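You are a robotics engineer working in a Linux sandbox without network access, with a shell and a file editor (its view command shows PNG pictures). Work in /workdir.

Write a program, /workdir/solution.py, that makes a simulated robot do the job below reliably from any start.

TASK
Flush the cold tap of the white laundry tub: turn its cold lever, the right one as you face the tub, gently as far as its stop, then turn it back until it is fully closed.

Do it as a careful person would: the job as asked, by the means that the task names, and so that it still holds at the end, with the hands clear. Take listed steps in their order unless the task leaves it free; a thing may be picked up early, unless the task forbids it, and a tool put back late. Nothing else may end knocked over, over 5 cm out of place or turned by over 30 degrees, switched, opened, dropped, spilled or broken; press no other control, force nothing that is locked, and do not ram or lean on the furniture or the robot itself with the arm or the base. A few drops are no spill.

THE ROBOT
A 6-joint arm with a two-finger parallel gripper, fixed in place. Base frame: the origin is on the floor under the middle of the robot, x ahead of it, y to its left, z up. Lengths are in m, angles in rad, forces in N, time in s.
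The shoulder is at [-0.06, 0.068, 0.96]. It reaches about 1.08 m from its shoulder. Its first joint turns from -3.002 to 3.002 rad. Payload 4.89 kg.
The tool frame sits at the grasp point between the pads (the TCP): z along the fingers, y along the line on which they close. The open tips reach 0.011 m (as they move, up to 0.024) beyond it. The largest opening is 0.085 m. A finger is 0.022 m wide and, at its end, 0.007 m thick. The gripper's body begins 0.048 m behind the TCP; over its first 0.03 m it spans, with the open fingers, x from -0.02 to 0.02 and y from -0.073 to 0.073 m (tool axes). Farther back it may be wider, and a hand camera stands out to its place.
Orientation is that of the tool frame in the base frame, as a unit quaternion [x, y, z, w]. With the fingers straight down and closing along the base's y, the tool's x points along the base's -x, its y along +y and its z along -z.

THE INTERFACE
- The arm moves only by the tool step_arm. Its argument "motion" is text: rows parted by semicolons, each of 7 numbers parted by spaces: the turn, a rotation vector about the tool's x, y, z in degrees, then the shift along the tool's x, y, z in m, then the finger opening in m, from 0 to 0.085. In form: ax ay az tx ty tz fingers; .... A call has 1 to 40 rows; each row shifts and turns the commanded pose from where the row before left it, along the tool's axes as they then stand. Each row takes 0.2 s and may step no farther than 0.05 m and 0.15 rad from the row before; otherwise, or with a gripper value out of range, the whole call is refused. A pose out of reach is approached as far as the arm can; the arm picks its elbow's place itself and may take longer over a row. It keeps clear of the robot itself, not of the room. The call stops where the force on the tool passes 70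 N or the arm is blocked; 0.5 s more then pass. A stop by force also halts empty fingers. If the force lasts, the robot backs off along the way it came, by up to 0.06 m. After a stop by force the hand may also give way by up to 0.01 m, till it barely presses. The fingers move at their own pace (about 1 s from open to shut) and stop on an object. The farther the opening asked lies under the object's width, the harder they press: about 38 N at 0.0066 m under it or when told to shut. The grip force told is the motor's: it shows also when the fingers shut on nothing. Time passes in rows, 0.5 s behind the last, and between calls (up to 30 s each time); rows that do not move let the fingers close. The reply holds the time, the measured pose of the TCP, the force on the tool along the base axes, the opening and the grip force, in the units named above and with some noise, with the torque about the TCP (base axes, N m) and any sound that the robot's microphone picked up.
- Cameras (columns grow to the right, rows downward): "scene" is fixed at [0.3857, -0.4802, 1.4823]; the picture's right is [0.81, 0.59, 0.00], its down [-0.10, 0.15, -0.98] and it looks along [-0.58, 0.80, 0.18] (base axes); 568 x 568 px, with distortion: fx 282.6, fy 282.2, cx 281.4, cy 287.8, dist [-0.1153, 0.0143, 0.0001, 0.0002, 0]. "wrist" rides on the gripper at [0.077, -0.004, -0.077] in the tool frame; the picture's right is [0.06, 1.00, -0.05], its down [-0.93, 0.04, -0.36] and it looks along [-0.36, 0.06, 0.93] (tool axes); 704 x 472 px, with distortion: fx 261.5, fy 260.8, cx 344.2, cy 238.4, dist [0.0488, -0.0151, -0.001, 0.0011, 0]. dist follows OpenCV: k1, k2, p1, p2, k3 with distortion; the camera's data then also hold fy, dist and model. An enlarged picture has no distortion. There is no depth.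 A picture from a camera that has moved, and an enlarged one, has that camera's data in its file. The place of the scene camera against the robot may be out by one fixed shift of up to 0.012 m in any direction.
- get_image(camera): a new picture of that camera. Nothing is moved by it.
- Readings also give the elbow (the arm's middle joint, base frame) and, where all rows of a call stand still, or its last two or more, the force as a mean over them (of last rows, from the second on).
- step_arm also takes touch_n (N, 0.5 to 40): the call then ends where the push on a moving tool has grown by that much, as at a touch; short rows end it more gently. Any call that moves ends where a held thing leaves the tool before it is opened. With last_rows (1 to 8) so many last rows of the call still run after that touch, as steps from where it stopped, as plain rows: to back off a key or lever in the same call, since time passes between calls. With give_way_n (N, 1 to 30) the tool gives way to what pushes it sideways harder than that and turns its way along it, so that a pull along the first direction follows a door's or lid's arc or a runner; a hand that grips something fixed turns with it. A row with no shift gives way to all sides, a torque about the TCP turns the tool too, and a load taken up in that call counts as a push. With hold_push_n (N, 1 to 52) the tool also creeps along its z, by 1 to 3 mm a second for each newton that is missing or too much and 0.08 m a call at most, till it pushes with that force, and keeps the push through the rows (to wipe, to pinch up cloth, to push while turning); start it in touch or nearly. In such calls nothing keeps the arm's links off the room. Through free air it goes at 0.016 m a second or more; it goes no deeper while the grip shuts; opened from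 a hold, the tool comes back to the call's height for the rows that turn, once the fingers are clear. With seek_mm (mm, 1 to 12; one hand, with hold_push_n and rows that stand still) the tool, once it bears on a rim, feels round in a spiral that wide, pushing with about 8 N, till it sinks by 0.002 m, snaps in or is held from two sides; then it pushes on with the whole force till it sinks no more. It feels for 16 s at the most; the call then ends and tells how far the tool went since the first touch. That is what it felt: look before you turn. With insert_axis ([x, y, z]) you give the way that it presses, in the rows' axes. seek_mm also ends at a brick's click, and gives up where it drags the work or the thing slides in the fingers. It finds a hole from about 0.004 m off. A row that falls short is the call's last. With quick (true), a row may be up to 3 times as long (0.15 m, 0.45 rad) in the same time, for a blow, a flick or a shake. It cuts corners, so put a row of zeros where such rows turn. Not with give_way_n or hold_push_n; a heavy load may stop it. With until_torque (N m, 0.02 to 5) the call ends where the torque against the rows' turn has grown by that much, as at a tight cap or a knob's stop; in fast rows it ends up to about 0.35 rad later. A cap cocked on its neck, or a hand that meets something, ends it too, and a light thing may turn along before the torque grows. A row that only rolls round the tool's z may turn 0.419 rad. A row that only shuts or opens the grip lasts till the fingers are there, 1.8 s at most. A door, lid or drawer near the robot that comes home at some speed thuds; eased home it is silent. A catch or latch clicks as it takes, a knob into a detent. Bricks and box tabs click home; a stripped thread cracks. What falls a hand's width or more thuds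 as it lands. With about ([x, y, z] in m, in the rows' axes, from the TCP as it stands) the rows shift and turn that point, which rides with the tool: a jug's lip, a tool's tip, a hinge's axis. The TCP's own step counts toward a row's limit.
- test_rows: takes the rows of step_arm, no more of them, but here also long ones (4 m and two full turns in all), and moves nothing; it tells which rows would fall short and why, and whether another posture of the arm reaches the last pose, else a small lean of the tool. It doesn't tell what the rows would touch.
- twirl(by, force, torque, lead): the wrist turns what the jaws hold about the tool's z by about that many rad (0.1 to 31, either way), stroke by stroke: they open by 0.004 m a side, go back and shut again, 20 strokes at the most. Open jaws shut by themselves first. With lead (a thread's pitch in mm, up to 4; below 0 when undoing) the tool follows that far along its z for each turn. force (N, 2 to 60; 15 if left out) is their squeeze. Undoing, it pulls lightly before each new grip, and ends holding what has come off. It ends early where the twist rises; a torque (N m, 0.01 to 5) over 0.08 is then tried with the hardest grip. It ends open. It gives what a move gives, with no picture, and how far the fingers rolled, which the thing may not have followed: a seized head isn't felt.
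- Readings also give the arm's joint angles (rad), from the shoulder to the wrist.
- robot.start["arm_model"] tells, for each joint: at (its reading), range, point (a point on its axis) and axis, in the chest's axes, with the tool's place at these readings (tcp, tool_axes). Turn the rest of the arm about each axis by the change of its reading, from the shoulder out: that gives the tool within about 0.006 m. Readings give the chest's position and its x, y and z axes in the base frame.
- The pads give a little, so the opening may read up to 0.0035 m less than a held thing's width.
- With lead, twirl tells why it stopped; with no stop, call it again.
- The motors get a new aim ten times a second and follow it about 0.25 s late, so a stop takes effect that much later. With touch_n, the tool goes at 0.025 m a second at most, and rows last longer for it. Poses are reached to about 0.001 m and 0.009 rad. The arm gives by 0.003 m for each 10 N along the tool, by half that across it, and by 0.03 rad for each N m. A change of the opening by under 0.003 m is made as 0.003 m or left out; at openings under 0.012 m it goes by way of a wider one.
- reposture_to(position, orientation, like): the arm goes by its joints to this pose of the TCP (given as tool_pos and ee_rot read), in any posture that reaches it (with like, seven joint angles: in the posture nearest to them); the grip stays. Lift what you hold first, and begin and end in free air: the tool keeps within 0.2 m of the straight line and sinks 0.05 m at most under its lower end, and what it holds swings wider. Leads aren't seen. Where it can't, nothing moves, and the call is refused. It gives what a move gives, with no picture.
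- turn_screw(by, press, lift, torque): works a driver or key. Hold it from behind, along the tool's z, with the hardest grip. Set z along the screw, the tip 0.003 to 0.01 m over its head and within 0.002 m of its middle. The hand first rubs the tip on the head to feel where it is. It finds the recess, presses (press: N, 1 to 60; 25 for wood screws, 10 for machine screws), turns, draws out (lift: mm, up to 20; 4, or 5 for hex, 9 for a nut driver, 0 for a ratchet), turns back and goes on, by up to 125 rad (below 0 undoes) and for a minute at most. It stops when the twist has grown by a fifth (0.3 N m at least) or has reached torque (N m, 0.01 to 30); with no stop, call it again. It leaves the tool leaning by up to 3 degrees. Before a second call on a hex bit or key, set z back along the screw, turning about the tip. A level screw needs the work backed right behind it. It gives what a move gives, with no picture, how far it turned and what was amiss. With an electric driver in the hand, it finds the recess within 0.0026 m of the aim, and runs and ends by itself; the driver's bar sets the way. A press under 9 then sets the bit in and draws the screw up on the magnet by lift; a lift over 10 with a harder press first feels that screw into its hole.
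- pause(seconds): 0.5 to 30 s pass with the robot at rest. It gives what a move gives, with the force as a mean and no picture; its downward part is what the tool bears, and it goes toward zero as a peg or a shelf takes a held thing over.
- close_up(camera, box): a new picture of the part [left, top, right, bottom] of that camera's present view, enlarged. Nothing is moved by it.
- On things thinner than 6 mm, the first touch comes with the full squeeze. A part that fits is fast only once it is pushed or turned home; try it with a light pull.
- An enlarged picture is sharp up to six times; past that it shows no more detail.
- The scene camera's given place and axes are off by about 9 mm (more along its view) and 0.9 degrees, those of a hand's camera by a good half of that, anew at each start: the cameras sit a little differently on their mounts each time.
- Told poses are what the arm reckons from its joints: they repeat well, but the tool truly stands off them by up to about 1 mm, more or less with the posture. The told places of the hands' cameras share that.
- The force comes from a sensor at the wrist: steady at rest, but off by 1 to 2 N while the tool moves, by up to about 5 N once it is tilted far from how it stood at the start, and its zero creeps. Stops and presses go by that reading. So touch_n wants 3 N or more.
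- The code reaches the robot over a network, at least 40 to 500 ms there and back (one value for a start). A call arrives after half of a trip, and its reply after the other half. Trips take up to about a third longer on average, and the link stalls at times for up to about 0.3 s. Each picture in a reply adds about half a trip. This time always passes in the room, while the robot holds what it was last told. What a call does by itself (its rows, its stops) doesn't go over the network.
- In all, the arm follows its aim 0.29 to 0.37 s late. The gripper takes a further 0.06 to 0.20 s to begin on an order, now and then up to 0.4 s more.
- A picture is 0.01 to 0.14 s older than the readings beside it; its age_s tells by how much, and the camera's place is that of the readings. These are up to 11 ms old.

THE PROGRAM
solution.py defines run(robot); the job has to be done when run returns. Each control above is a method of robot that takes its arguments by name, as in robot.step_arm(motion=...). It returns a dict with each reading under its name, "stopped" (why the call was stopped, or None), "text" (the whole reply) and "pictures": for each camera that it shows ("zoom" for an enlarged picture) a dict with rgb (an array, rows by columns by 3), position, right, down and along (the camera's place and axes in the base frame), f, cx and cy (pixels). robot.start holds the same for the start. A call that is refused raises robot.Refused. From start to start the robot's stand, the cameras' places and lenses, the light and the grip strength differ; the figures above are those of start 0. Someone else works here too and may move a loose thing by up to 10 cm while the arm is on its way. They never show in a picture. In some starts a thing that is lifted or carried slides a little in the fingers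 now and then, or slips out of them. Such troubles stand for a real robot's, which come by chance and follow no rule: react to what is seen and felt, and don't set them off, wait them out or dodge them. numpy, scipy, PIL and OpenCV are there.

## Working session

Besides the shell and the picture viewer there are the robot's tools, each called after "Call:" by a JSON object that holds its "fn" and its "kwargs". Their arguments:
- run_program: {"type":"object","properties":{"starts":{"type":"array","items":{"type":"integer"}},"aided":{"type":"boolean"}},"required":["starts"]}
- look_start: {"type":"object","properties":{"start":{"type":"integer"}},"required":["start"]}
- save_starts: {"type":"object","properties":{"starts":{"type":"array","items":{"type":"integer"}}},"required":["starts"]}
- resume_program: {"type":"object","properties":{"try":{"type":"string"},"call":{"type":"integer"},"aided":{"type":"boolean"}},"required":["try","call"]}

Start 0 reads:
clock: 0.0
tool_pos: [0.19, 0.5048, 1.1499]
ee_rot: [0.0, 1.0, 0.0, 0.0]
force: [0.0, 0.0, 0.0]
torque: [0.0, 0.0, 0.0]
opening: 0.0851
grip_force: 0.1
joint angles: [1.059, 0.028, 0.0, 1.525, 1.553, 1.571, 1.059]
elbow: [0.0599, 0.0141, 1.3851]
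chest position: [-0.0, -0.0, 0.96]
chest axes: [[1.0, 0.0, 0.0], [0.0, 1.0, 0.0], [0.0, 0.0, 1.0]]
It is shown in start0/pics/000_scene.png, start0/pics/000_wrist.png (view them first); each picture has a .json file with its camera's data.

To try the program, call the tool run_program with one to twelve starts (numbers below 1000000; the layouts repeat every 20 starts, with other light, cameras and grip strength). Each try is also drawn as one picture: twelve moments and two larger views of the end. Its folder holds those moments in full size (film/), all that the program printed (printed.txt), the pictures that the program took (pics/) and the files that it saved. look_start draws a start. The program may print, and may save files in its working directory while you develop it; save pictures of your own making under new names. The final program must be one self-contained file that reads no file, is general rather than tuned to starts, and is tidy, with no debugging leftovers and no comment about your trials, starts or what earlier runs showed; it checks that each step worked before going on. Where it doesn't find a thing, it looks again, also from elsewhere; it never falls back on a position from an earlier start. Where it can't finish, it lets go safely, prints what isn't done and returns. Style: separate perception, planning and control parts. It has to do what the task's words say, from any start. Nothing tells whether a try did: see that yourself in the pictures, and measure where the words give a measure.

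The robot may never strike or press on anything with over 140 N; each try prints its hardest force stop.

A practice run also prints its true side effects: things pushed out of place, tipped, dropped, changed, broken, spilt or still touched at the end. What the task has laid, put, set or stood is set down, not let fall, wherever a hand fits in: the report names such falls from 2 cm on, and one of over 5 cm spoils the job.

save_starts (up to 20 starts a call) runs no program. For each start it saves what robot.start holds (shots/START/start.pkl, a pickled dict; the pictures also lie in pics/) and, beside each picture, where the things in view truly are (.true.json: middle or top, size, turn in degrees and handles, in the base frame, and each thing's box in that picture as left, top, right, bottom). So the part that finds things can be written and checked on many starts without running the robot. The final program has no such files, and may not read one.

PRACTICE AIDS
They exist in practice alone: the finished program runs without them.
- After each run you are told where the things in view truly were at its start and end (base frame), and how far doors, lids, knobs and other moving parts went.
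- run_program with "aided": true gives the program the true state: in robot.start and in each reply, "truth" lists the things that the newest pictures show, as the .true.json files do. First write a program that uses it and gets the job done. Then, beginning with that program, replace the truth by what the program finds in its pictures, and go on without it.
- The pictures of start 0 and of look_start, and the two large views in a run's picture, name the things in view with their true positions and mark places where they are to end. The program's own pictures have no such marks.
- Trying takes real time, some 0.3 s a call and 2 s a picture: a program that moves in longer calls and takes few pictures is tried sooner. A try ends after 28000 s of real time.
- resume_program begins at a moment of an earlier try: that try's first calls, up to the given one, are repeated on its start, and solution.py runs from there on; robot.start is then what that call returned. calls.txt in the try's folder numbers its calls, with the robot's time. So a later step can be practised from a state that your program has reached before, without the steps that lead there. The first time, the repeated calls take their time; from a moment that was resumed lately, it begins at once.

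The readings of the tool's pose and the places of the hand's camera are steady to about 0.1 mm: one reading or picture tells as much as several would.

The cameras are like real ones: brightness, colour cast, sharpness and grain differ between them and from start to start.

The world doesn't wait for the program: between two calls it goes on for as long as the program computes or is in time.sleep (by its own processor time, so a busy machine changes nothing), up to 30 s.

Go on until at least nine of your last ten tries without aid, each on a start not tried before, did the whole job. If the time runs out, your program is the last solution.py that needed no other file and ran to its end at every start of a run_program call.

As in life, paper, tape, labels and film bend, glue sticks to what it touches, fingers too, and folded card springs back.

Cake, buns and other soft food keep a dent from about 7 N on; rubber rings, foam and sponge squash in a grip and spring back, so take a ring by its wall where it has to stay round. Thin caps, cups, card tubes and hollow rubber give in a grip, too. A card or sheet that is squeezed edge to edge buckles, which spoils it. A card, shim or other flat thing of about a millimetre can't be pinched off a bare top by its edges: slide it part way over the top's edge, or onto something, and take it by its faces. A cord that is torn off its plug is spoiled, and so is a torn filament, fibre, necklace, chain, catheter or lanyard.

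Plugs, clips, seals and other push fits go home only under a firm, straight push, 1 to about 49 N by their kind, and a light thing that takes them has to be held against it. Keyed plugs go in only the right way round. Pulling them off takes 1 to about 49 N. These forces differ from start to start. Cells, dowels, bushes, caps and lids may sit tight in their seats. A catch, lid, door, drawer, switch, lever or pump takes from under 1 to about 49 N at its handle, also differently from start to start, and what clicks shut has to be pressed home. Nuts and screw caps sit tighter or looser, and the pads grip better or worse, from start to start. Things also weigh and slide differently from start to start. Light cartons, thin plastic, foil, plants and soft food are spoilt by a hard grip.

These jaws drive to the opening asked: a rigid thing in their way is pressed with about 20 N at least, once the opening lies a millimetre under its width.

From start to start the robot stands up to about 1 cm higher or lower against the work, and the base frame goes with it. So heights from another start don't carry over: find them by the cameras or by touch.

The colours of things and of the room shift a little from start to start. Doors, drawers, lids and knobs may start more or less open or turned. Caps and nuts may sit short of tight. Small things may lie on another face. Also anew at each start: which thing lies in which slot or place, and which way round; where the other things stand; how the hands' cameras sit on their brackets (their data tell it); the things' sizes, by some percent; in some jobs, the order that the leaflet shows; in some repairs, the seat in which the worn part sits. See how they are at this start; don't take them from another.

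```bash
cd /workdir; ls -laR . | head -50; cat start0/pics/*.json
```

```text
.:
total 16
drwxr-xr-x  4 agent agent 4096 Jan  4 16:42 .
drwxr-xr-x 22 root  root  4096 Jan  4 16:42 ..
drwxr-xr-x  2 agent agent 4096 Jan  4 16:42 pics
drwxr-xr-x  3 agent agent 4096 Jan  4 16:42 start0

./pics:
total 8
drwxr-xr-x 2 agent agent 4096 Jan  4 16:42 .
drwxr-xr-x 4 agent agent 4096 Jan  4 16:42 ..

./start0:
total 12
drwxr-xr-x 3 agent agent 4096 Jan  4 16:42 .
drwxr-xr-x 4 agent agent 4096 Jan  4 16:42 ..
drwxr-xr-x 2 agent agent 4096 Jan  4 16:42 pics

./start0/pics:
total 788
drwxr-xr-x 2 agent agent   4096 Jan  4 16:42 .
drwxr-xr-x 3 agent agent   4096 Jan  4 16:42 ..
-rw-r--r-- 1 agent agent    275 Jan  1  1970 000_scene.json
-rw-r--r-- 1 agent agent 415720 Jan  1  1970 000_scene.png
-rw-r--r-- 1 agent agent    275 Jan  1  1970 000_wrist.json
-rw-r--r-- 1 agent agent 370989 Jan  1  1970 000_wrist.png
{"position": [0.3857, -0.4802, 1.4823], "right": [0.8105, 0.5857, 0.0], "down": [-0.1049, 0.1451, -0.9838], "along": [-0.5763, 0.7974, 0.1791], "f": 282.6, "cx": 281.4, "cy": 287.8, "fy": 282.2, "dist": [-0.1153, 0.0143, 0.0001, 0.0002, 0], "model": "radial", "age_s": 0.036}{"position": [0.1142, 0.5004, 1.227], "right": [-0.0542, 0.9975, 0.0467], "down": [0.9323, 0.0338, 0.3601], "along": [0.3576, 0.0631, -0.9317], "f": 261.5, "cx": 344.2, "cy": 238.4, "fy": 260.8, "dist": [0.0488, -0.0151, -0.001, 0.0011, 0], "model": "radial", "age_s": 0.046}
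```

View /workdir/start0/pics/000_scene.png

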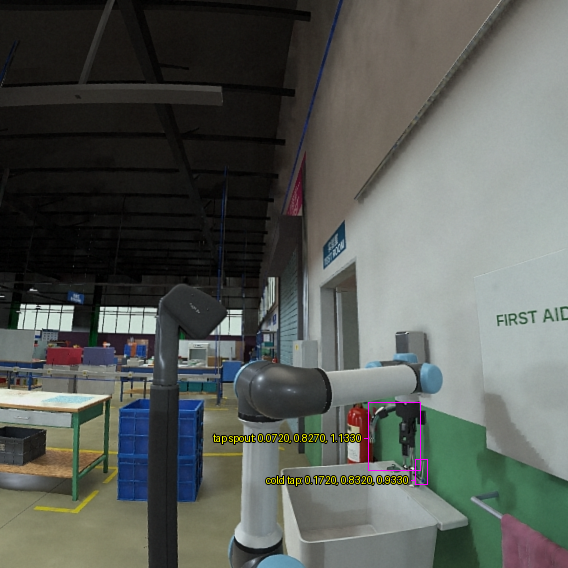

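View /workdir/start0/pics/000_wrist.png

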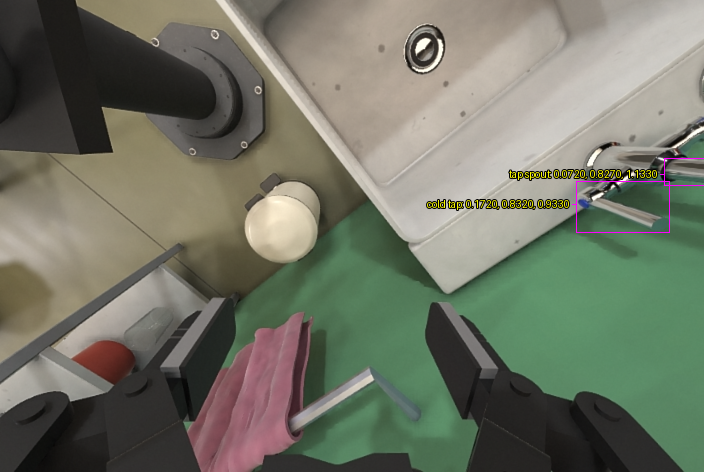

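Call:
{"fn": "save_starts", "kwargs": {"starts": [0,1,2,3,4,5,6,7,8,9,10,11,12,13,14,15,16,17,18,19]}}

```text
shots/0: start.pkl, pics/000_scene.true.json, pics/000_wrist.true.json
shots/1: start.pkl, pics/000_scene.true.json, pics/000_wrist.true.json
shots/2: start.pkl, pics/000_scene.true.json, pics/000_wrist.true.json
shots/3: start.pkl, pics/000_scene.true.json, pics/000_wrist.true.json
shots/4: start.pkl, pics/000_scene.true.json, pics/000_wrist.true.json
shots/5: start.pkl, pics/000_scene.true.json, pics/000_wrist.true.json
shots/6: start.pkl, pics/000_scene.true.json, pics/000_wrist.true.json
shots/7: start.pkl, pics/000_scene.true.json, pics/000_wrist.true.json
shots/8: start.pkl, pics/000_scene.true.json, pics/000_wrist.true.json
shots/9: start.pkl, pics/000_scene.true.json, pics/000_wrist.true.json
shots/10: start.pkl, pics/000_scene.true.json, pics/000_wrist.true.json
shots/11: start.pkl, pics/000_scene.true.json, pics/000_wrist.true.json
shots/12: start.pkl, pics/000_scene.true.json, pics/000_wrist.true.json
shots/13: start.pkl, pics/000_scene.true.json, pics/000_wrist.true.json
shots/14: start.pkl, pics/000_scene.true.json, pics/000_wrist.true.json
shots/15: start.pkl, pics/000_scene.true.json, pics/000_wrist.true.json
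shots/16: start.pkl, pics/000_scene.true.json, pics/000_wrist.true.json
shots/17: start.pkl, pics/000_scene.true.json, pics/000_wrist.true.json
shots/18: start.pkl, pics/000_scene.true.json, pics/000_wrist.true.json
shots/19: start.pkl, pics/000_scene.true.json, pics/000_wrist.true.json
```

```bash
cd /workdir; ls -R shots | head -30; ls pics; cat shots/0/pics/*.true.json; nproc; python -V; pip list 2>/dev/null
```

```text
shots:
0
1
10
11
12
13
14
15
16
17
18
19
2
3
4
5
6
7
8
9

shots/0:
pics
start.pkl

shots/0/pics:
000_scene.json
000_scene.png
000_scene.true.json
{"time_s": 0.0, "things": [{"name": "cold tap", "centre": [0.172, 0.832, 0.933], "handles": [[0.178, 0.826, 0.978]], "moves": "turns", "axis": [0.67, -0.74, 0.0], "pivot": [0.157, 0.849, 0.913], "now": -0.0, "shut_open": [0.0, 85.0], "box": [415, 459, 427, 484]}, {"name": "tap spout", "centre": [0.072, 0.827, 1.133], "handles": [[-0.011, 0.752, 1.096]], "moves": "turns", "axis": [0.0, 0.0, 1.0], "pivot": [0.129, 0.879, 0.953], "now": 0.0, "shut_open": [0.0, 60.0], "box": [368, 402, 420, 470]}]}{"time_s": 0.0, "things": [{"name": "cold tap", "centre": [0.172, 0.832, 0.933], "handles": [[0.178, 0.826, 0.978]], "moves": "turns", "axis": [0.67, -0.74, 0.0], "pivot": [0.157, 0.849, 0.913], "now": -0.0, "shut_open": [0.0, 85.0], "box": [576, 181, 669, 232]}, {"name": "tap spout", "centre": [0.072, 0.827, 1.133], "handles": [[-0.011, 0.752, 1.096]], "moves": "turns", "axis": [0.0, 0.0, 1.0], "pivot": [0.129, 0.879, 0.953], "now": 0.0, "shut_open": [0.0, 60.0], "box": [664, 158, 712, 185]}]}2
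Python 3.13.15
```

```bash
cd /workdir; cat > dump.py <<'E'
import pickle,json,numpy as np
from PIL import Image
for s in range(20):
    d=pickle.load(open(f'shots/{s}/start.pkl','rb'))
    if s==0:
        for k,v in d.items():
            if k!='pictures': print(k,v)
        print({k:(v if k!='rgb' else v.shape) for k,v in d['pictures']['wrist'].items()})
    print(s,d['tool_pos'],d['ee_rot'],d['pictures']['scene']['position'],d['pictures']['scene']['along'],d['pictures']['wrist']['position'],d['pictures']['wrist']['f'],d['pictures']['wrist']['rgb'].shape)
    seen={}
    for c in ('scene','wrist'):
        for t in json.load(open(f'shots/{s}/pics/000_{c}.true.json'))['things']:
            seen.setdefault(t['name'],[t,[]])[1].append((c,t['box']))
    for n,(t,b) in seen.items(): print('    ',n,{k:v for k,v in t.items() if k not in('name','box','moves')},b)
for c,(w,h) in (('scene',(400,400)),('wrist',(480,322))):
    cols=5 if c=='scene' else 4
    M=Image.new('RGB',(w*cols,h*(20//cols)))
    for s in range(20):
        d=pickle.load(open(f'shots/{s}/start.pkl','rb'))
        M.paste(Image.fromarray(d['pictures'][c]['rgb']).resize((w,h)),(s%cols*w,s//cols*h))
    M.save(f'm_{c}.png')
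E
python dump.py
```

```text
stopped None
text clock: 0.0
tool_pos: [0.19, 0.5048, 1.1499]
ee_rot: [0.0, 1.0, 0.0, 0.0]
force: [0.0, 0.0, 0.0]
torque: [0.0, 0.0, 0.0]
opening: 0.0851
grip_force: 0.1
joint angles: [1.059, 0.028, 0.0, 1.525, 1.553, 1.571, 1.059]
elbow: [0.0599, 0.0141, 1.3851]
chest position: [-0.0, -0.0, 0.96]
chest axes: [[1.0, 0.0, 0.0], [0.0, 1.0, 0.0], [0.0, 0.0, 1.0]]
clock 0.0
tool_pos [0.19, 0.5048, 1.1499]
ee_rot [0.0, 1.0, 0.0, 0.0]
force [0.0, 0.0, 0.0]
torque [0.0, 0.0, 0.0]
opening 0.0851
grip_force 0.1
joint angles [1.059, 0.028, 0.0, 1.525, 1.553, 1.571, 1.059]
elbow [0.0599, 0.0141, 1.3851]
chest position [-0.0, -0.0, 0.96]
chest axes [[1.0, 0.0, 0.0], [0.0, 1.0, 0.0], [0.0, 0.0, 1.0]]
arm_model {'at': [1.05872, 0.02723, 0.0, 1.52542, 1.55352, 1.5708, 1.05924], 'range': [[-2.96706, 2.96706], [-1.65806, 1.95477], [0.0, 0.0], [0.03491, 2.86234], [-1.15192, 4.76475], [-2.96706, 2.96706], [-3.05433, 3.05433]], 'point': [[0.06, 0.0, 0.0], [-0.0603, 0.0676, 0.0], [-0.0603, 0.0676, 0.0], [0.0596, 0.0135, 0.4248], [0.2516, 0.3552, 0.432], [0.1409, 0.4174, 0.432], [0.19, 0.5046, 0.3321]], 'axis': [[0.0, 0.0, 1.0], [-0.8717, 0.49, 0.0], [0.0, 0.0, 0.0], [-0.8717, 0.49, 0.0], [0.8717, -0.49, 0.0], [-0.49, -0.8717, -0.0009], [0.0004, 0.0008, -1.0]], 'slides': [False, False, False, False, False, False, False], 'tcp': [0.19, 0.5048, 0.19], 'tool_axes': [[-1.0, 0.0005, -0.0004], [0.0005, 1.0, 0.0008], [0.0004, 0.0008, -1.0]]}
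{'position': array([0.1142, 0.5004, 1.227 ]), 'right': array([-0.0542,  0.9975,  0.0467]), 'down': array([0.9323, 0.0338, 0.3601]), 'along': array([ 0.3576,  0.0631, -0.9317]), 'f': 261.5, 'cx': 344.2, 'cy': 238.4, 'fy': 260.8, 'dist': array([ 0.0488, -0.0151, -0.001 ,  0.0011,  0.    ]), 'model': 'radial', 'age_s': 0.046, 'rgb': (472, 704, 3)}
0 [0.19, 0.5048, 1.1499] [0.0, 1.0, 0.0, 0.0] [ 0.3857 -0.4802  1.4823] [-0.5763  0.7974  0.1791] [0.1142 0.5004 1.227 ] 261.5 (472, 704, 3)
     cold tap {'centre': [0.172, 0.832, 0.933], 'handles': [[0.178, 0.826, 0.978]], 'axis': [0.67, -0.74, 0.0], 'pivot': [0.157, 0.849, 0.913], 'now': -0.0, 'shut_open': [0.0, 85.0]} [('scene', [415, 459, 427, 484]), ('wrist', [576, 181, 669, 232])]
     tap spout {'centre': [0.072, 0.827, 1.133], 'handles': [[-0.011, 0.752, 1.096]], 'axis': [0.0, 0.0, 1.0], 'pivot': [0.129, 0.879, 0.953], 'now': 0.0, 'shut_open': [0.0, 60.0]} [('scene', [368, 402, 420, 470]), ('wrist', [664, 158, 712, 185])]
1 [0.188, 0.5023, 1.1159] [0.003, 1.0, 0.001, -0.001] [ 0.3976 -0.6288  1.4652] [-0.096  0.856 -0.508] [0.1127 0.5056 1.1916] 279.4 (472, 704, 3)Traceback (most recent call last):
  File "/workdir/dump.py", line 13, in <module>
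    seen.setdefault(t['name'],[t,[]])[1].append((c,t['box']))
                                                   ~^^^^^^^
KeyError: 'box'
```

View /workdir/m_scene.png

```text
The path /workdir/m_scene.png does not exist. Please provide a valid path.
```

View /workdir/m_wrist.png

```text
The path /workdir/m_wrist.png does not exist. Please provide a valid path.
```

```bash
cd /workdir; sed -i "s/t\['box'\]/t.get('box')/" dump.py; python dump.py | tail -n +26
```

```text
0 [0.19, 0.5048, 1.1499] [0.0, 1.0, 0.0, 0.0] [ 0.3857 -0.4802  1.4823] [-0.5763  0.7974  0.1791] [0.1142 0.5004 1.227 ] 261.5 (472, 704, 3)
     cold tap {'centre': [0.172, 0.832, 0.933], 'handles': [[0.178, 0.826, 0.978]], 'axis': [0.67, -0.74, 0.0], 'pivot': [0.157, 0.849, 0.913], 'now': -0.0, 'shut_open': [0.0, 85.0]} [('scene', [415, 459, 427, 484]), ('wrist', [576, 181, 669, 232])]
     tap spout {'centre': [0.072, 0.827, 1.133], 'handles': [[-0.011, 0.752, 1.096]], 'axis': [0.0, 0.0, 1.0], 'pivot': [0.129, 0.879, 0.953], 'now': 0.0, 'shut_open': [0.0, 60.0]} [('scene', [368, 402, 420, 470]), ('wrist', [664, 158, 712, 185])]
1 [0.188, 0.5023, 1.1159] [0.003, 1.0, 0.001, -0.001] [ 0.3976 -0.6288  1.4652] [-0.096  0.856 -0.508] [0.1127 0.5056 1.1916] 279.4 (472, 704, 3)
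     cold tap {'centre': [0.015, 0.814, 0.933], 'handles': [[0.021, 0.808, 0.978]], 'axis': [0.73, -0.69, 0.0], 'pivot': [-0.002, 0.829, 0.913], 'now': -0.0, 'shut_open': [0.0, 85.0]} [('scene', [232, 221, 240, 242]), ('wrist', None)]
     hand towel {'centre': [0.424, 0.382, 0.894], 'corners': [[0.317, 0.465, 0.996], [0.504, 0.287, 0.988], [0.527, 0.293, 0.832], [0.336, 0.482, 0.999]], 'top_z': 1.015, 'own_corners': [[0.522, 0.294, 0.767], [0.34, 0.477, 0.77], [0.333, 0.465, 0.775], [0.51, 0.291, 0.778]], 'lies_open': 0.08} [('scene', [296, 248, 365, 344]), ('wrist', [172, 219, 331, 425])]
     tap spout {'centre': [-0.085, 0.801, 1.133], 'handles': [[-0.162, 0.719, 1.096]], 'axis': [0.0, 0.0, 1.0], 'pivot': [-0.032, 0.857, 0.953], 'now': 0.0, 'shut_open': [0.0, 60.0]} [('scene', [182, 169, 232, 230]), ('wrist', None)]
     first aid cabinet door {'centre': [0.417, 0.312, 1.432], 'handles': [[0.492, 0.197, 1.386]], 'axis': [0.0, 0.0, -1.0], 'pivot': [0.281, 0.43, 1.432], 'now': 0.0, 'shut_open': [0.0, 105.0]} [('scene', [286, -5, 423, 227]), ('wrist', None)]
2 [0.1931, 0.3371, 1.3059] [0.0, 1.0, 0.002, 0.001] [ 0.3867 -0.4872  1.6284] [-0.5362  0.518  -0.6664] [0.1138 0.3302 1.3856] 259.4 (472, 704, 3)
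     cold tap {'centre': [0.003, 0.836, 0.94], 'handles': [[0.009, 0.83, 0.985]], 'axis': [0.72, -0.69, 0.0], 'pivot': [-0.014, 0.852, 0.92], 'now': -0.0, 'shut_open': [0.0, 85.0]} [('scene', [430, 221, 442, 239]), ('wrist', None)]
     first aid cabinet door {'centre': [0.402, 0.332, 1.439], 'handles': [[0.476, 0.217, 1.394]], 'axis': [0.0, 0.0, -1.0], 'pivot': [0.266, 0.45, 1.44], 'now': 0.0, 'shut_open': [0.0, 105.0]} [('scene', [484, 46, 594, 324]), ('wrist', [303, 300, 672, 482])]
3 [0.1307, 0.4486, 1.1934] [0.0, 1.0, -0.001, 0.0] [ 0.2238 -0.4793  1.4639] [ 0.1528  0.8341 -0.5301] [0.0522 0.4522 1.2727] 295.1 (472, 704, 3)
     cold tap {'centre': [0.011, 0.863, 0.933], 'handles': [[0.017, 0.858, 0.977]], 'axis': [0.73, -0.69, 0.0], 'pivot': [-0.006, 0.879, 0.912], 'now': -0.0, 'shut_open': [0.0, 85.0]} [('scene', [168, 205, 176, 228]), ('wrist', [715, 38, 720, 53])]
     first aid cabinet door {'centre': [0.412, 0.36, 1.432], 'handles': [[0.487, 0.246, 1.386]], 'axis': [0.0, 0.0, -1.0], 'pivot': [0.276, 0.478, 1.432], 'now': 0.0, 'shut_open': [0.0, 105.0]} [('scene', [227, -19, 385, 205]), ('wrist', None)]
     hand towel {'centre': [0.418, 0.43, 0.894], 'corners': [[0.312, 0.514, 0.996], [0.498, 0.335, 0.987], [0.521, 0.341, 0.832], [0.331, 0.531, 0.998]], 'top_z': 1.015, 'own_corners': [[0.516, 0.343, 0.766], [0.335, 0.526, 0.769], [0.328, 0.513, 0.775], [0.505, 0.339, 0.778]], 'lies_open': 0.08} [('scene', [247, 228, 320, 313]), ('wrist', [286, 242, 424, 427])]
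4 [-0.0405, 0.5094, 1.1209] [0.0, 1.0, 0.001, 0.0] [ 0.3981 -0.626   1.4723] [-0.0738  0.966  -0.2479] [-0.1161  0.5056  1.196 ] 240.2 (472, 704, 3)
     cold tap {'centre': [0.027, 0.812, 0.934], 'handles': [[0.033, 0.807, 0.978]], 'axis': [0.74, -0.68, 0.0], 'pivot': [0.01, 0.828, 0.914], 'now': -0.0, 'shut_open': [0.0, 85.0]} [('scene', [223, 320, 230, 339]), ('wrist', [578, 259, 676, 336])]
     tap spout {'centre': [-0.072, 0.798, 1.133], 'handles': [[-0.148, 0.716, 1.096]], 'axis': [0.0, 0.0, 1.0], 'pivot': [-0.02, 0.855, 0.954], 'now': 0.0, 'shut_open': [0.0, 60.0]} [('scene', [182, 278, 222, 327]), ('wrist', [670, 245, 723, 283])]
     hot tap {'centre': [-0.067, 0.899, 0.934], 'handles': [[-0.073, 0.904, 0.978]], 'axis': [0.74, -0.68, 0.0], 'pivot': [-0.05, 0.883, 0.914], 'now': 0.0, 'shut_open': [0.0, 85.0]} [('scene', [210, 315, 216, 333]), ('wrist', [677, 194, 723, 225])]
5 [-0.1649, 0.4733, 1.1472] [0.001, 1.0, 0.001, -0.001] [0.0428 0.5023 1.4451] [-0.2908  0.0931 -0.9522] [-0.2484  0.4711  1.2273] 230.8 (472, 704, 3)
     cold tap {'centre': [0.119, 0.828, 0.924], 'handles': [[0.124, 0.822, 0.969]], 'axis': [0.63, -0.78, 0.0], 'pivot': [0.104, 0.846, 0.904], 'now': -0.0, 'shut_open': [0.0, 85.0]} [('scene', [489, 359, 536, 385]), ('wrist', [546, 334, 597, 389])]
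     tap spout {'centre': [0.018, 0.829, 1.123], 'handles': [[-0.069, 0.758, 1.087]], 'axis': [0.0, 0.0, 1.0], 'pivot': [0.078, 0.878, 0.944], 'now': 0.0, 'shut_open': [0.0, 60.0]} [('scene', [445, 198, 598, 348]), ('wrist', [602, 316, 730, 439])]
6 [0.323, 0.3827, 1.1046] [0.0, 1.0, 0.0, 0.0] [ 0.0606 -0.4855  1.4553] [ 0.4255  0.5864 -0.6893] [0.2402 0.3837 1.1841] 224.0 (472, 704, 3)
     cold tap {'centre': [0.195, 0.807, 0.928], 'handles': [[0.2, 0.801, 0.972]], 'axis': [0.62, -0.79, 0.0], 'pivot': [0.181, 0.825, 0.907], 'now': -0.0, 'shut_open': [0.0, 85.0]} [('scene', [142, 184, 154, 207]), ('wrist', None)]
     hand towel {'centre': [0.535, 0.32, 0.889], 'corners': [[0.442, 0.418, 0.991], [0.601, 0.214, 0.983], [0.624, 0.216, 0.827], [0.464, 0.432, 0.994]], 'top_z': 1.01, 'own_corners': [[0.62, 0.219, 0.761], [0.467, 0.427, 0.765], [0.458, 0.415, 0.77], [0.608, 0.217, 0.773]], 'lies_open': 0.08} [('scene', [233, 193, 306, 259]), ('wrist', [193, 218, 368, 396])]
     first aid cabinet door {'centre': [0.519, 0.252, 1.427], 'handles': [[0.576, 0.127, 1.381]], 'axis': [0.0, 0.0, -1.0], 'pivot': [0.402, 0.388, 1.427], 'now': 0.0, 'shut_open': [0.0, 105.0]} [('scene', [186, -5, 347, 157]), ('wrist', None)]
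7 [-0.1649, 0.4446, 1.1428] [0.0, 1.0, 0.0, 0.0] [0.2019 0.5072 1.4632] [-0.7321  0.2891 -0.6169] [-0.2483  0.4421  1.2225] 268.9 (472, 704, 3)
     cold tap {'centre': [-0.04, 0.834, 0.934], 'handles': [[-0.033, 0.829, 0.978]], 'axis': [0.78, -0.62, 0.0], 'pivot': [-0.057, 0.848, 0.914], 'now': 0.0, 'shut_open': [0.0, 85.0]} [('scene', [361, 355, 381, 383]), ('wrist', [603, 262, 672, 328])]
     tap spout {'centre': [-0.138, 0.812, 1.133], 'handles': [[-0.207, 0.724, 1.096]], 'axis': [0.0, 0.0, 1.0], 'pivot': [-0.089, 0.873, 0.954], 'now': 0.0, 'shut_open': [0.0, 60.0]} [('scene', [289, 231, 402, 350]), ('wrist', [673, 252, 743, 309])]
     soap dispenser push pad {'centre': [-0.115, 0.841, 1.315], 'handles': [[-0.119, 0.836, 1.313]], 'axis': [0.62, 0.78, 0.0], 'now': -0.0, 'shut_open': [0.0, 0.012]} [('scene', [391, 161, 432, 213]), ('wrist', None)]
8 [-0.1443, 0.4515, 1.1887] [0.002, 1.0, 0.001, 0.001] [0.0451 0.6476 1.6101] [-0.1997 -0.097  -0.975 ] [-0.228   0.4519  1.2679] 295.9 (472, 704, 3)
     cold tap {'centre': [0.078, 0.833, 0.93], 'handles': [[0.084, 0.828, 0.974]], 'axis': [0.72, -0.69, 0.0], 'pivot': [0.062, 0.849, 0.909], 'now': -0.0, 'shut_open': [0.0, 85.0]} [('scene', [362, 402, 380, 424]), ('wrist', [580, 331, 635, 401])]
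     tap spout {'centre': [-0.022, 0.821, 1.129], 'handles': [[-0.099, 0.74, 1.092]], 'axis': [0.0, 0.0, 1.0], 'pivot': [0.032, 0.877, 0.949], 'now': 0.0, 'shut_open': [0.0, 60.0]} [('scene', [370, 295, 457, 425]), ('wrist', [640, 295, 741, 434])]
     soap dispenser push pad {'centre': [0.004, 0.848, 1.311], 'handles': [[-0.001, 0.843, 1.309]], 'axis': [0.69, 0.72, 0.0], 'now': -0.0, 'shut_open': [0.0, 0.012]} [('scene', [449, 383, 559, 454]), ('wrist', None)]
9 [0.0375, 0.4723, 1.2209] [0.0, 1.0, 0.001, 0.0] [ 0.3829 -0.6327  1.4798] [-0.687   0.6976 -0.2034] [-0.0414  0.4697  1.2969] 230.3 (472, 704, 3)
     cold tap {'centre': [0.0, 0.785, 0.94], 'handles': [[0.006, 0.78, 0.985]], 'axis': [0.77, -0.64, 0.0], 'pivot': [-0.017, 0.8, 0.92], 'now': -0.0, 'shut_open': [0.0, 85.0]} [('scene', [434, 314, 444, 334]), ('wrist', [571, 151, 652, 196])]
     tap spout {'centre': [-0.099, 0.766, 1.14], 'handles': [[-0.171, 0.681, 1.103]], 'axis': [0.0, 0.0, 1.0], 'pivot': [-0.049, 0.826, 0.96], 'now': 0.0, 'shut_open': [0.0, 60.0]} [('scene', [398, 265, 440, 320]), ('wrist', [656, 114, 742, 144])]
10 [0.3177, 0.3524, 1.1645] [0.0, 1.0, 0.0, 0.001] [0.0559 0.4994 1.6032] [ 0.2397 -0.0232 -0.9706] [0.243  0.3567 1.2415] 264.7 (472, 704, 3)
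     cold tap {'centre': [0.098, 0.869, 0.923], 'handles': [[0.104, 0.863, 0.967]], 'axis': [0.66, -0.75, 0.0], 'pivot': [0.083, 0.886, 0.902], 'now': 0.0, 'shut_open': [0.0, 85.0]} [('scene', [125, 336, 150, 353]), ('wrist', None)]
     first aid cabinet door {'centre': [0.455, 0.334, 1.422], 'handles': [[0.519, 0.213, 1.376]], 'axis': [0.0, 0.0, -1.0], 'pivot': [0.329, 0.463, 1.422], 'now': 0.0, 'shut_open': [0.0, 105.0]} [('scene', [284, -17, 406, 183]), ('wrist', [554, 403, 783, 526])]
     hand towel {'centre': [0.467, 0.403, 0.884], 'corners': [[0.368, 0.495, 0.986], [0.539, 0.301, 0.978], [0.562, 0.304, 0.822], [0.389, 0.511, 0.988]], 'top_z': 1.005, 'own_corners': [[0.557, 0.307, 0.756], [0.392, 0.505, 0.759], [0.384, 0.493, 0.765], [0.545, 0.305, 0.768]], 'lies_open': 0.08} [('scene', [269, 145, 346, 246]), ('wrist', [324, 186, 508, 373])]
11 [0.1753, 0.4405, 1.1878] [0.0, 1.0, 0.0, 0.0] [ 0.2195 -0.6295  1.4553] [-0.0195  0.8263 -0.5629] [0.0975 0.4437 1.2679] 239.8 (472, 704, 3)
     cold tap {'centre': [0.022, 0.789, 0.925], 'handles': [[0.028, 0.784, 0.969]], 'axis': [0.77, -0.64, 0.0], 'pivot': [0.004, 0.804, 0.904], 'now': -0.0, 'shut_open': [0.0, 85.0]} [('scene', [247, 167, 256, 191]), ('wrist', [632, 28, 722, 74])]
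     first aid cabinet door {'centre': [0.453, 0.312, 1.424], 'handles': [[0.535, 0.202, 1.378]], 'axis': [0.0, 0.0, -1.0], 'pivot': [0.31, 0.421, 1.424], 'now': 0.0, 'shut_open': [0.0, 105.0]} [('scene', [334, -56, 529, 172]), ('wrist', None)]
     hand towel {'centre': [0.455, 0.382, 0.886], 'corners': [[0.344, 0.459, 0.988], [0.541, 0.292, 0.98], [0.564, 0.299, 0.824], [0.362, 0.477, 0.99]], 'top_z': 1.007, 'own_corners': [[0.559, 0.301, 0.758], [0.366, 0.472, 0.761], [0.36, 0.459, 0.767], [0.547, 0.296, 0.77]], 'lies_open': 0.08} [('scene', [338, 195, 424, 293]), ('wrist', [262, 244, 374, 404])]
     tap spout {'centre': [-0.077, 0.77, 1.124], 'handles': [[-0.149, 0.684, 1.087]], 'axis': [0.0, 0.0, 1.0], 'pivot': [-0.027, 0.83, 0.944], 'now': 0.0, 'shut_open': [0.0, 60.0]} [('scene', [193, 109, 245, 177]), ('wrist', None)]
12 [0.1314, 0.4557, 1.1969] [0.002, 1.0, 0.0, 0.0] [ 0.2093 -0.4798  1.4658] [-0.4342  0.8174 -0.3786] [0.0545 0.4609 1.2721] 263.8 (472, 704, 3)
     cold tap {'centre': [0.094, 0.816, 0.931], 'handles': [[0.099, 0.81, 0.975]], 'axis': [0.68, -0.73, 0.0], 'pivot': [0.078, 0.833, 0.91], 'now': -0.0, 'shut_open': [0.0, 85.0]} [('scene', [394, 277, 403, 295]), ('wrist', [613, 90, 698, 135])]
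     tap spout {'centre': [-0.007, 0.809, 1.13], 'handles': [[-0.088, 0.733, 1.093]], 'axis': [0.0, 0.0, 1.0], 'pivot': [0.05, 0.863, 0.95], 'now': 0.0, 'shut_open': [0.0, 60.0]} [('scene', [359, 229, 399, 282]), ('wrist', [692, 53, 747, 89])]
     first aid cabinet door {'centre': [0.465, 0.291, 1.43], 'handles': [[0.533, 0.172, 1.384]], 'axis': [0.0, 0.0, -1.0], 'pivot': [0.336, 0.417, 1.43], 'now': 0.0, 'shut_open': [0.0, 105.0]} [('scene', [464, 76, 593, 320]), ('wrist', None)]
13 [0.3337, 0.3632, 1.1201] [0.0, 1.0, 0.001, 0.001] [0.0643 0.5063 1.4573] [ 0.5771  0.2535 -0.7764] [0.252  0.3605 1.1993] 238.8 (472, 704, 3)
     cold tap {'centre': [0.053, 0.87, 0.932], 'handles': [[0.059, 0.864, 0.977]], 'axis': [0.74, -0.67, 0.0], 'pivot': [0.036, 0.885, 0.912], 'now': -0.0, 'shut_open': [0.0, 85.0]} [('scene', [69, 406, 102, 442]), ('wrist', None)]
     hand towel {'centre': [0.469, 0.445, 0.893], 'corners': [[0.361, 0.526, 0.995], [0.552, 0.352, 0.987], [0.574, 0.357, 0.831], [0.381, 0.544, 0.998]], 'top_z': 1.014, 'own_corners': [[0.569, 0.359, 0.765], [0.384, 0.539, 0.769], [0.377, 0.526, 0.774], [0.558, 0.356, 0.777]], 'lies_open': 0.08} [('scene', [331, 267, 465, 379]), ('wrist', [340, 194, 551, 392])]
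     first aid cabinet door {'centre': [0.464, 0.375, 1.431], 'handles': [[0.542, 0.262, 1.385]], 'axis': [0.0, 0.0, -1.0], 'pivot': [0.326, 0.49, 1.431], 'now': 0.0, 'shut_open': [0.0, 105.0]} [('scene', [383, -24, 597, 271]), ('wrist', None)]
14 [0.0448, 0.497, 1.1886] [0.0, 1.0, 0.0, 0.0] [ 0.3848 -0.4804  1.4741] [-0.6119  0.7877  0.0711] [-0.0324  0.4995  1.2638] 234.8 (472, 704, 3)
     cold tap {'centre': [0.1, 0.827, 0.928], 'handles': [[0.105, 0.82, 0.972]], 'axis': [0.66, -0.75, 0.0], 'pivot': [0.085, 0.844, 0.907], 'now': 0.0, 'shut_open': [0.0, 85.0]} [('scene', [415, 421, 426, 446]), ('wrist', [543, 181, 606, 227])]
     tap spout {'centre': [-0.001, 0.823, 1.127], 'handles': [[-0.085, 0.749, 1.09]], 'axis': [0.0, 0.0, 1.0], 'pivot': [0.058, 0.874, 0.947], 'now': 0.0, 'shut_open': [0.0, 60.0]} [('scene', [368, 365, 418, 430]), ('wrist', [608, -19, 754, 207])]
     soap dispenser push pad {'centre': [0.027, 0.847, 1.309], 'handles': [[0.023, 0.843, 1.307]], 'axis': [0.75, 0.66, 0.0], 'now': -0.0, 'shut_open': [0.0, 0.012]} [('scene', [398, 336, 416, 351]), ('wrist', None)]
15 [-0.2525, 0.4014, 1.1588] [0.0, 1.0, -0.001, 0.0] [0.0389 0.5042 1.6191] [-0.4467  0.1692 -0.8786] [-0.3314  0.4051  1.2388] 318.5 (472, 704, 3)
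     cold tap {'centre': [0.108, 0.838, 0.936], 'handles': [[0.114, 0.831, 0.981]], 'axis': [0.67, -0.74, 0.0], 'pivot': [0.093, 0.854, 0.916], 'now': 0.0, 'shut_open': [0.0, 85.0]} [('scene', [418, 384, 445, 401]), ('wrist', [567, 360, 595, 375])]
16 [-0.1042, 0.4628, 1.1486] [0.0, 1.0, 0.001, 0.0] [0.0491 0.6434 1.455 ] [-0.0373 -0.2652 -0.9635] [-0.1895  0.4637  1.23  ] 240.4 (472, 704, 3)
     cold tap {'centre': [0.095, 0.804, 0.934], 'handles': [[0.101, 0.798, 0.979]], 'axis': [0.72, -0.69, 0.0], 'pivot': [0.078, 0.82, 0.914], 'now': -0.0, 'shut_open': [0.0, 85.0]} [('scene', [259, 417, 284, 441]), ('wrist', [558, 333, 627, 411])]
     tap spout {'centre': [-0.005, 0.792, 1.134], 'handles': [[-0.083, 0.711, 1.097]], 'axis': [0.0, 0.0, 1.0], 'pivot': [0.049, 0.848, 0.954], 'now': 0.0, 'shut_open': [0.0, 60.0]} [('scene', [292, 362, 416, 559]), ('wrist', [631, 309, 715, 410])]
17 [0.0643, 0.5575, 1.1281] [0.0, 1.0, 0.0, 0.0] [ 0.4045 -0.4758  1.4724] [ 0.1783  0.9787 -0.1022] [-0.0111  0.5608  1.2066] 243.1 (472, 704, 3)
     cold tap {'centre': [0.113, 0.812, 0.93], 'handles': [[0.119, 0.805, 0.975]], 'axis': [0.66, -0.75, 0.0], 'pivot': [0.099, 0.829, 0.91], 'now': -0.0, 'shut_open': [0.0, 85.0]} [('scene', [174, 349, 183, 371]), ('wrist', [546, 227, 616, 292])]
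     tap spout {'centre': [0.013, 0.808, 1.13], 'handles': [[-0.072, 0.735, 1.093]], 'axis': [0.0, 0.0, 1.0], 'pivot': [0.072, 0.86, 0.95], 'now': 0.0, 'shut_open': [0.0, 60.0]} [('scene', [123, 302, 174, 357]), ('wrist', [626, 215, 733, 278])]
     hot tap {'centre': [0.03, 0.908, 0.93], 'handles': [[0.024, 0.914, 0.975]], 'axis': [0.66, -0.75, 0.0], 'pivot': [0.045, 0.891, 0.91], 'now': 0.0, 'shut_open': [0.0, 85.0]} [('scene', [162, 342, 168, 363]), ('wrist', [644, 169, 733, 200])]
18 [-0.0257, 0.5346, 1.1165] [0.0, 1.0, 0.001, 0.001] [ 0.3925 -0.6264  1.4737] [-0.3017  0.9522 -0.0476] [-0.1052  0.5372  1.1965] 275.9 (472, 704, 3)
     cold tap {'centre': [0.128, 0.846, 0.93], 'handles': [[0.134, 0.84, 0.975]], 'axis': [0.66, -0.75, 0.0], 'pivot': [0.113, 0.863, 0.91], 'now': -0.0, 'shut_open': [0.0, 85.0]} [('scene', [319, 359, 325, 377]), ('wrist', [563, 313, 649, 401])]
     tap spout {'centre': [0.028, 0.842, 1.13], 'handles': [[-0.056, 0.767, 1.093]], 'axis': [0.0, 0.0, 1.0], 'pivot': [0.086, 0.893, 0.95], 'now': 0.0, 'shut_open': [0.0, 60.0]} [('scene', [284, 318, 319, 365]), ('wrist', [648, 310, 710, 362])]
     soap dispenser push pad {'centre': [0.055, 0.866, 1.312], 'handles': [[0.051, 0.862, 1.31]], 'axis': [0.75, 0.66, 0.0], 'now': -0.0, 'shut_open': [0.0, 0.012]} [('scene', [311, 296, 319, 306]), ('wrist', None)]
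19 [0.3139, 0.3555, 1.1198] [0.0, 1.0, 0.0, 0.001] [ 0.0447 -0.627   1.4759] [-0.211   0.9257 -0.3138] [0.2361 0.3541 1.1985] 261.6 (472, 704, 3)
     cold tap {'centre': [0.076, 0.8, 0.939], 'handles': [[0.082, 0.794, 0.984]], 'axis': [0.72, -0.69, 0.0], 'pivot': [0.06, 0.816, 0.919], 'now': -0.0, 'shut_open': [0.0, 85.0]} [('scene', [361, 287, 372, 309]), ('wrist', None)]
     hand towel {'centre': [0.481, 0.364, 0.9], 'corners': [[0.375, 0.448, 1.002], [0.56, 0.269, 0.994], [0.583, 0.274, 0.838], [0.395, 0.465, 1.005]], 'top_z': 1.021, 'own_corners': [[0.578, 0.276, 0.773], [0.398, 0.46, 0.776], [0.391, 0.447, 0.781], [0.566, 0.272, 0.784]], 'lies_open': 0.08} [('scene', [454, 320, 558, 438]), ('wrist', [299, 196, 473, 424])]
     first aid cabinet door {'centre': [0.474, 0.294, 1.438], 'handles': [[0.548, 0.179, 1.392]], 'axis': [0.0, 0.0, -1.0], 'pivot': [0.339, 0.413, 1.438], 'now': 0.0, 'shut_open': [0.0, 105.0]} [('scene', [468, 67, 635, 307]), ('wrist', None)]
```

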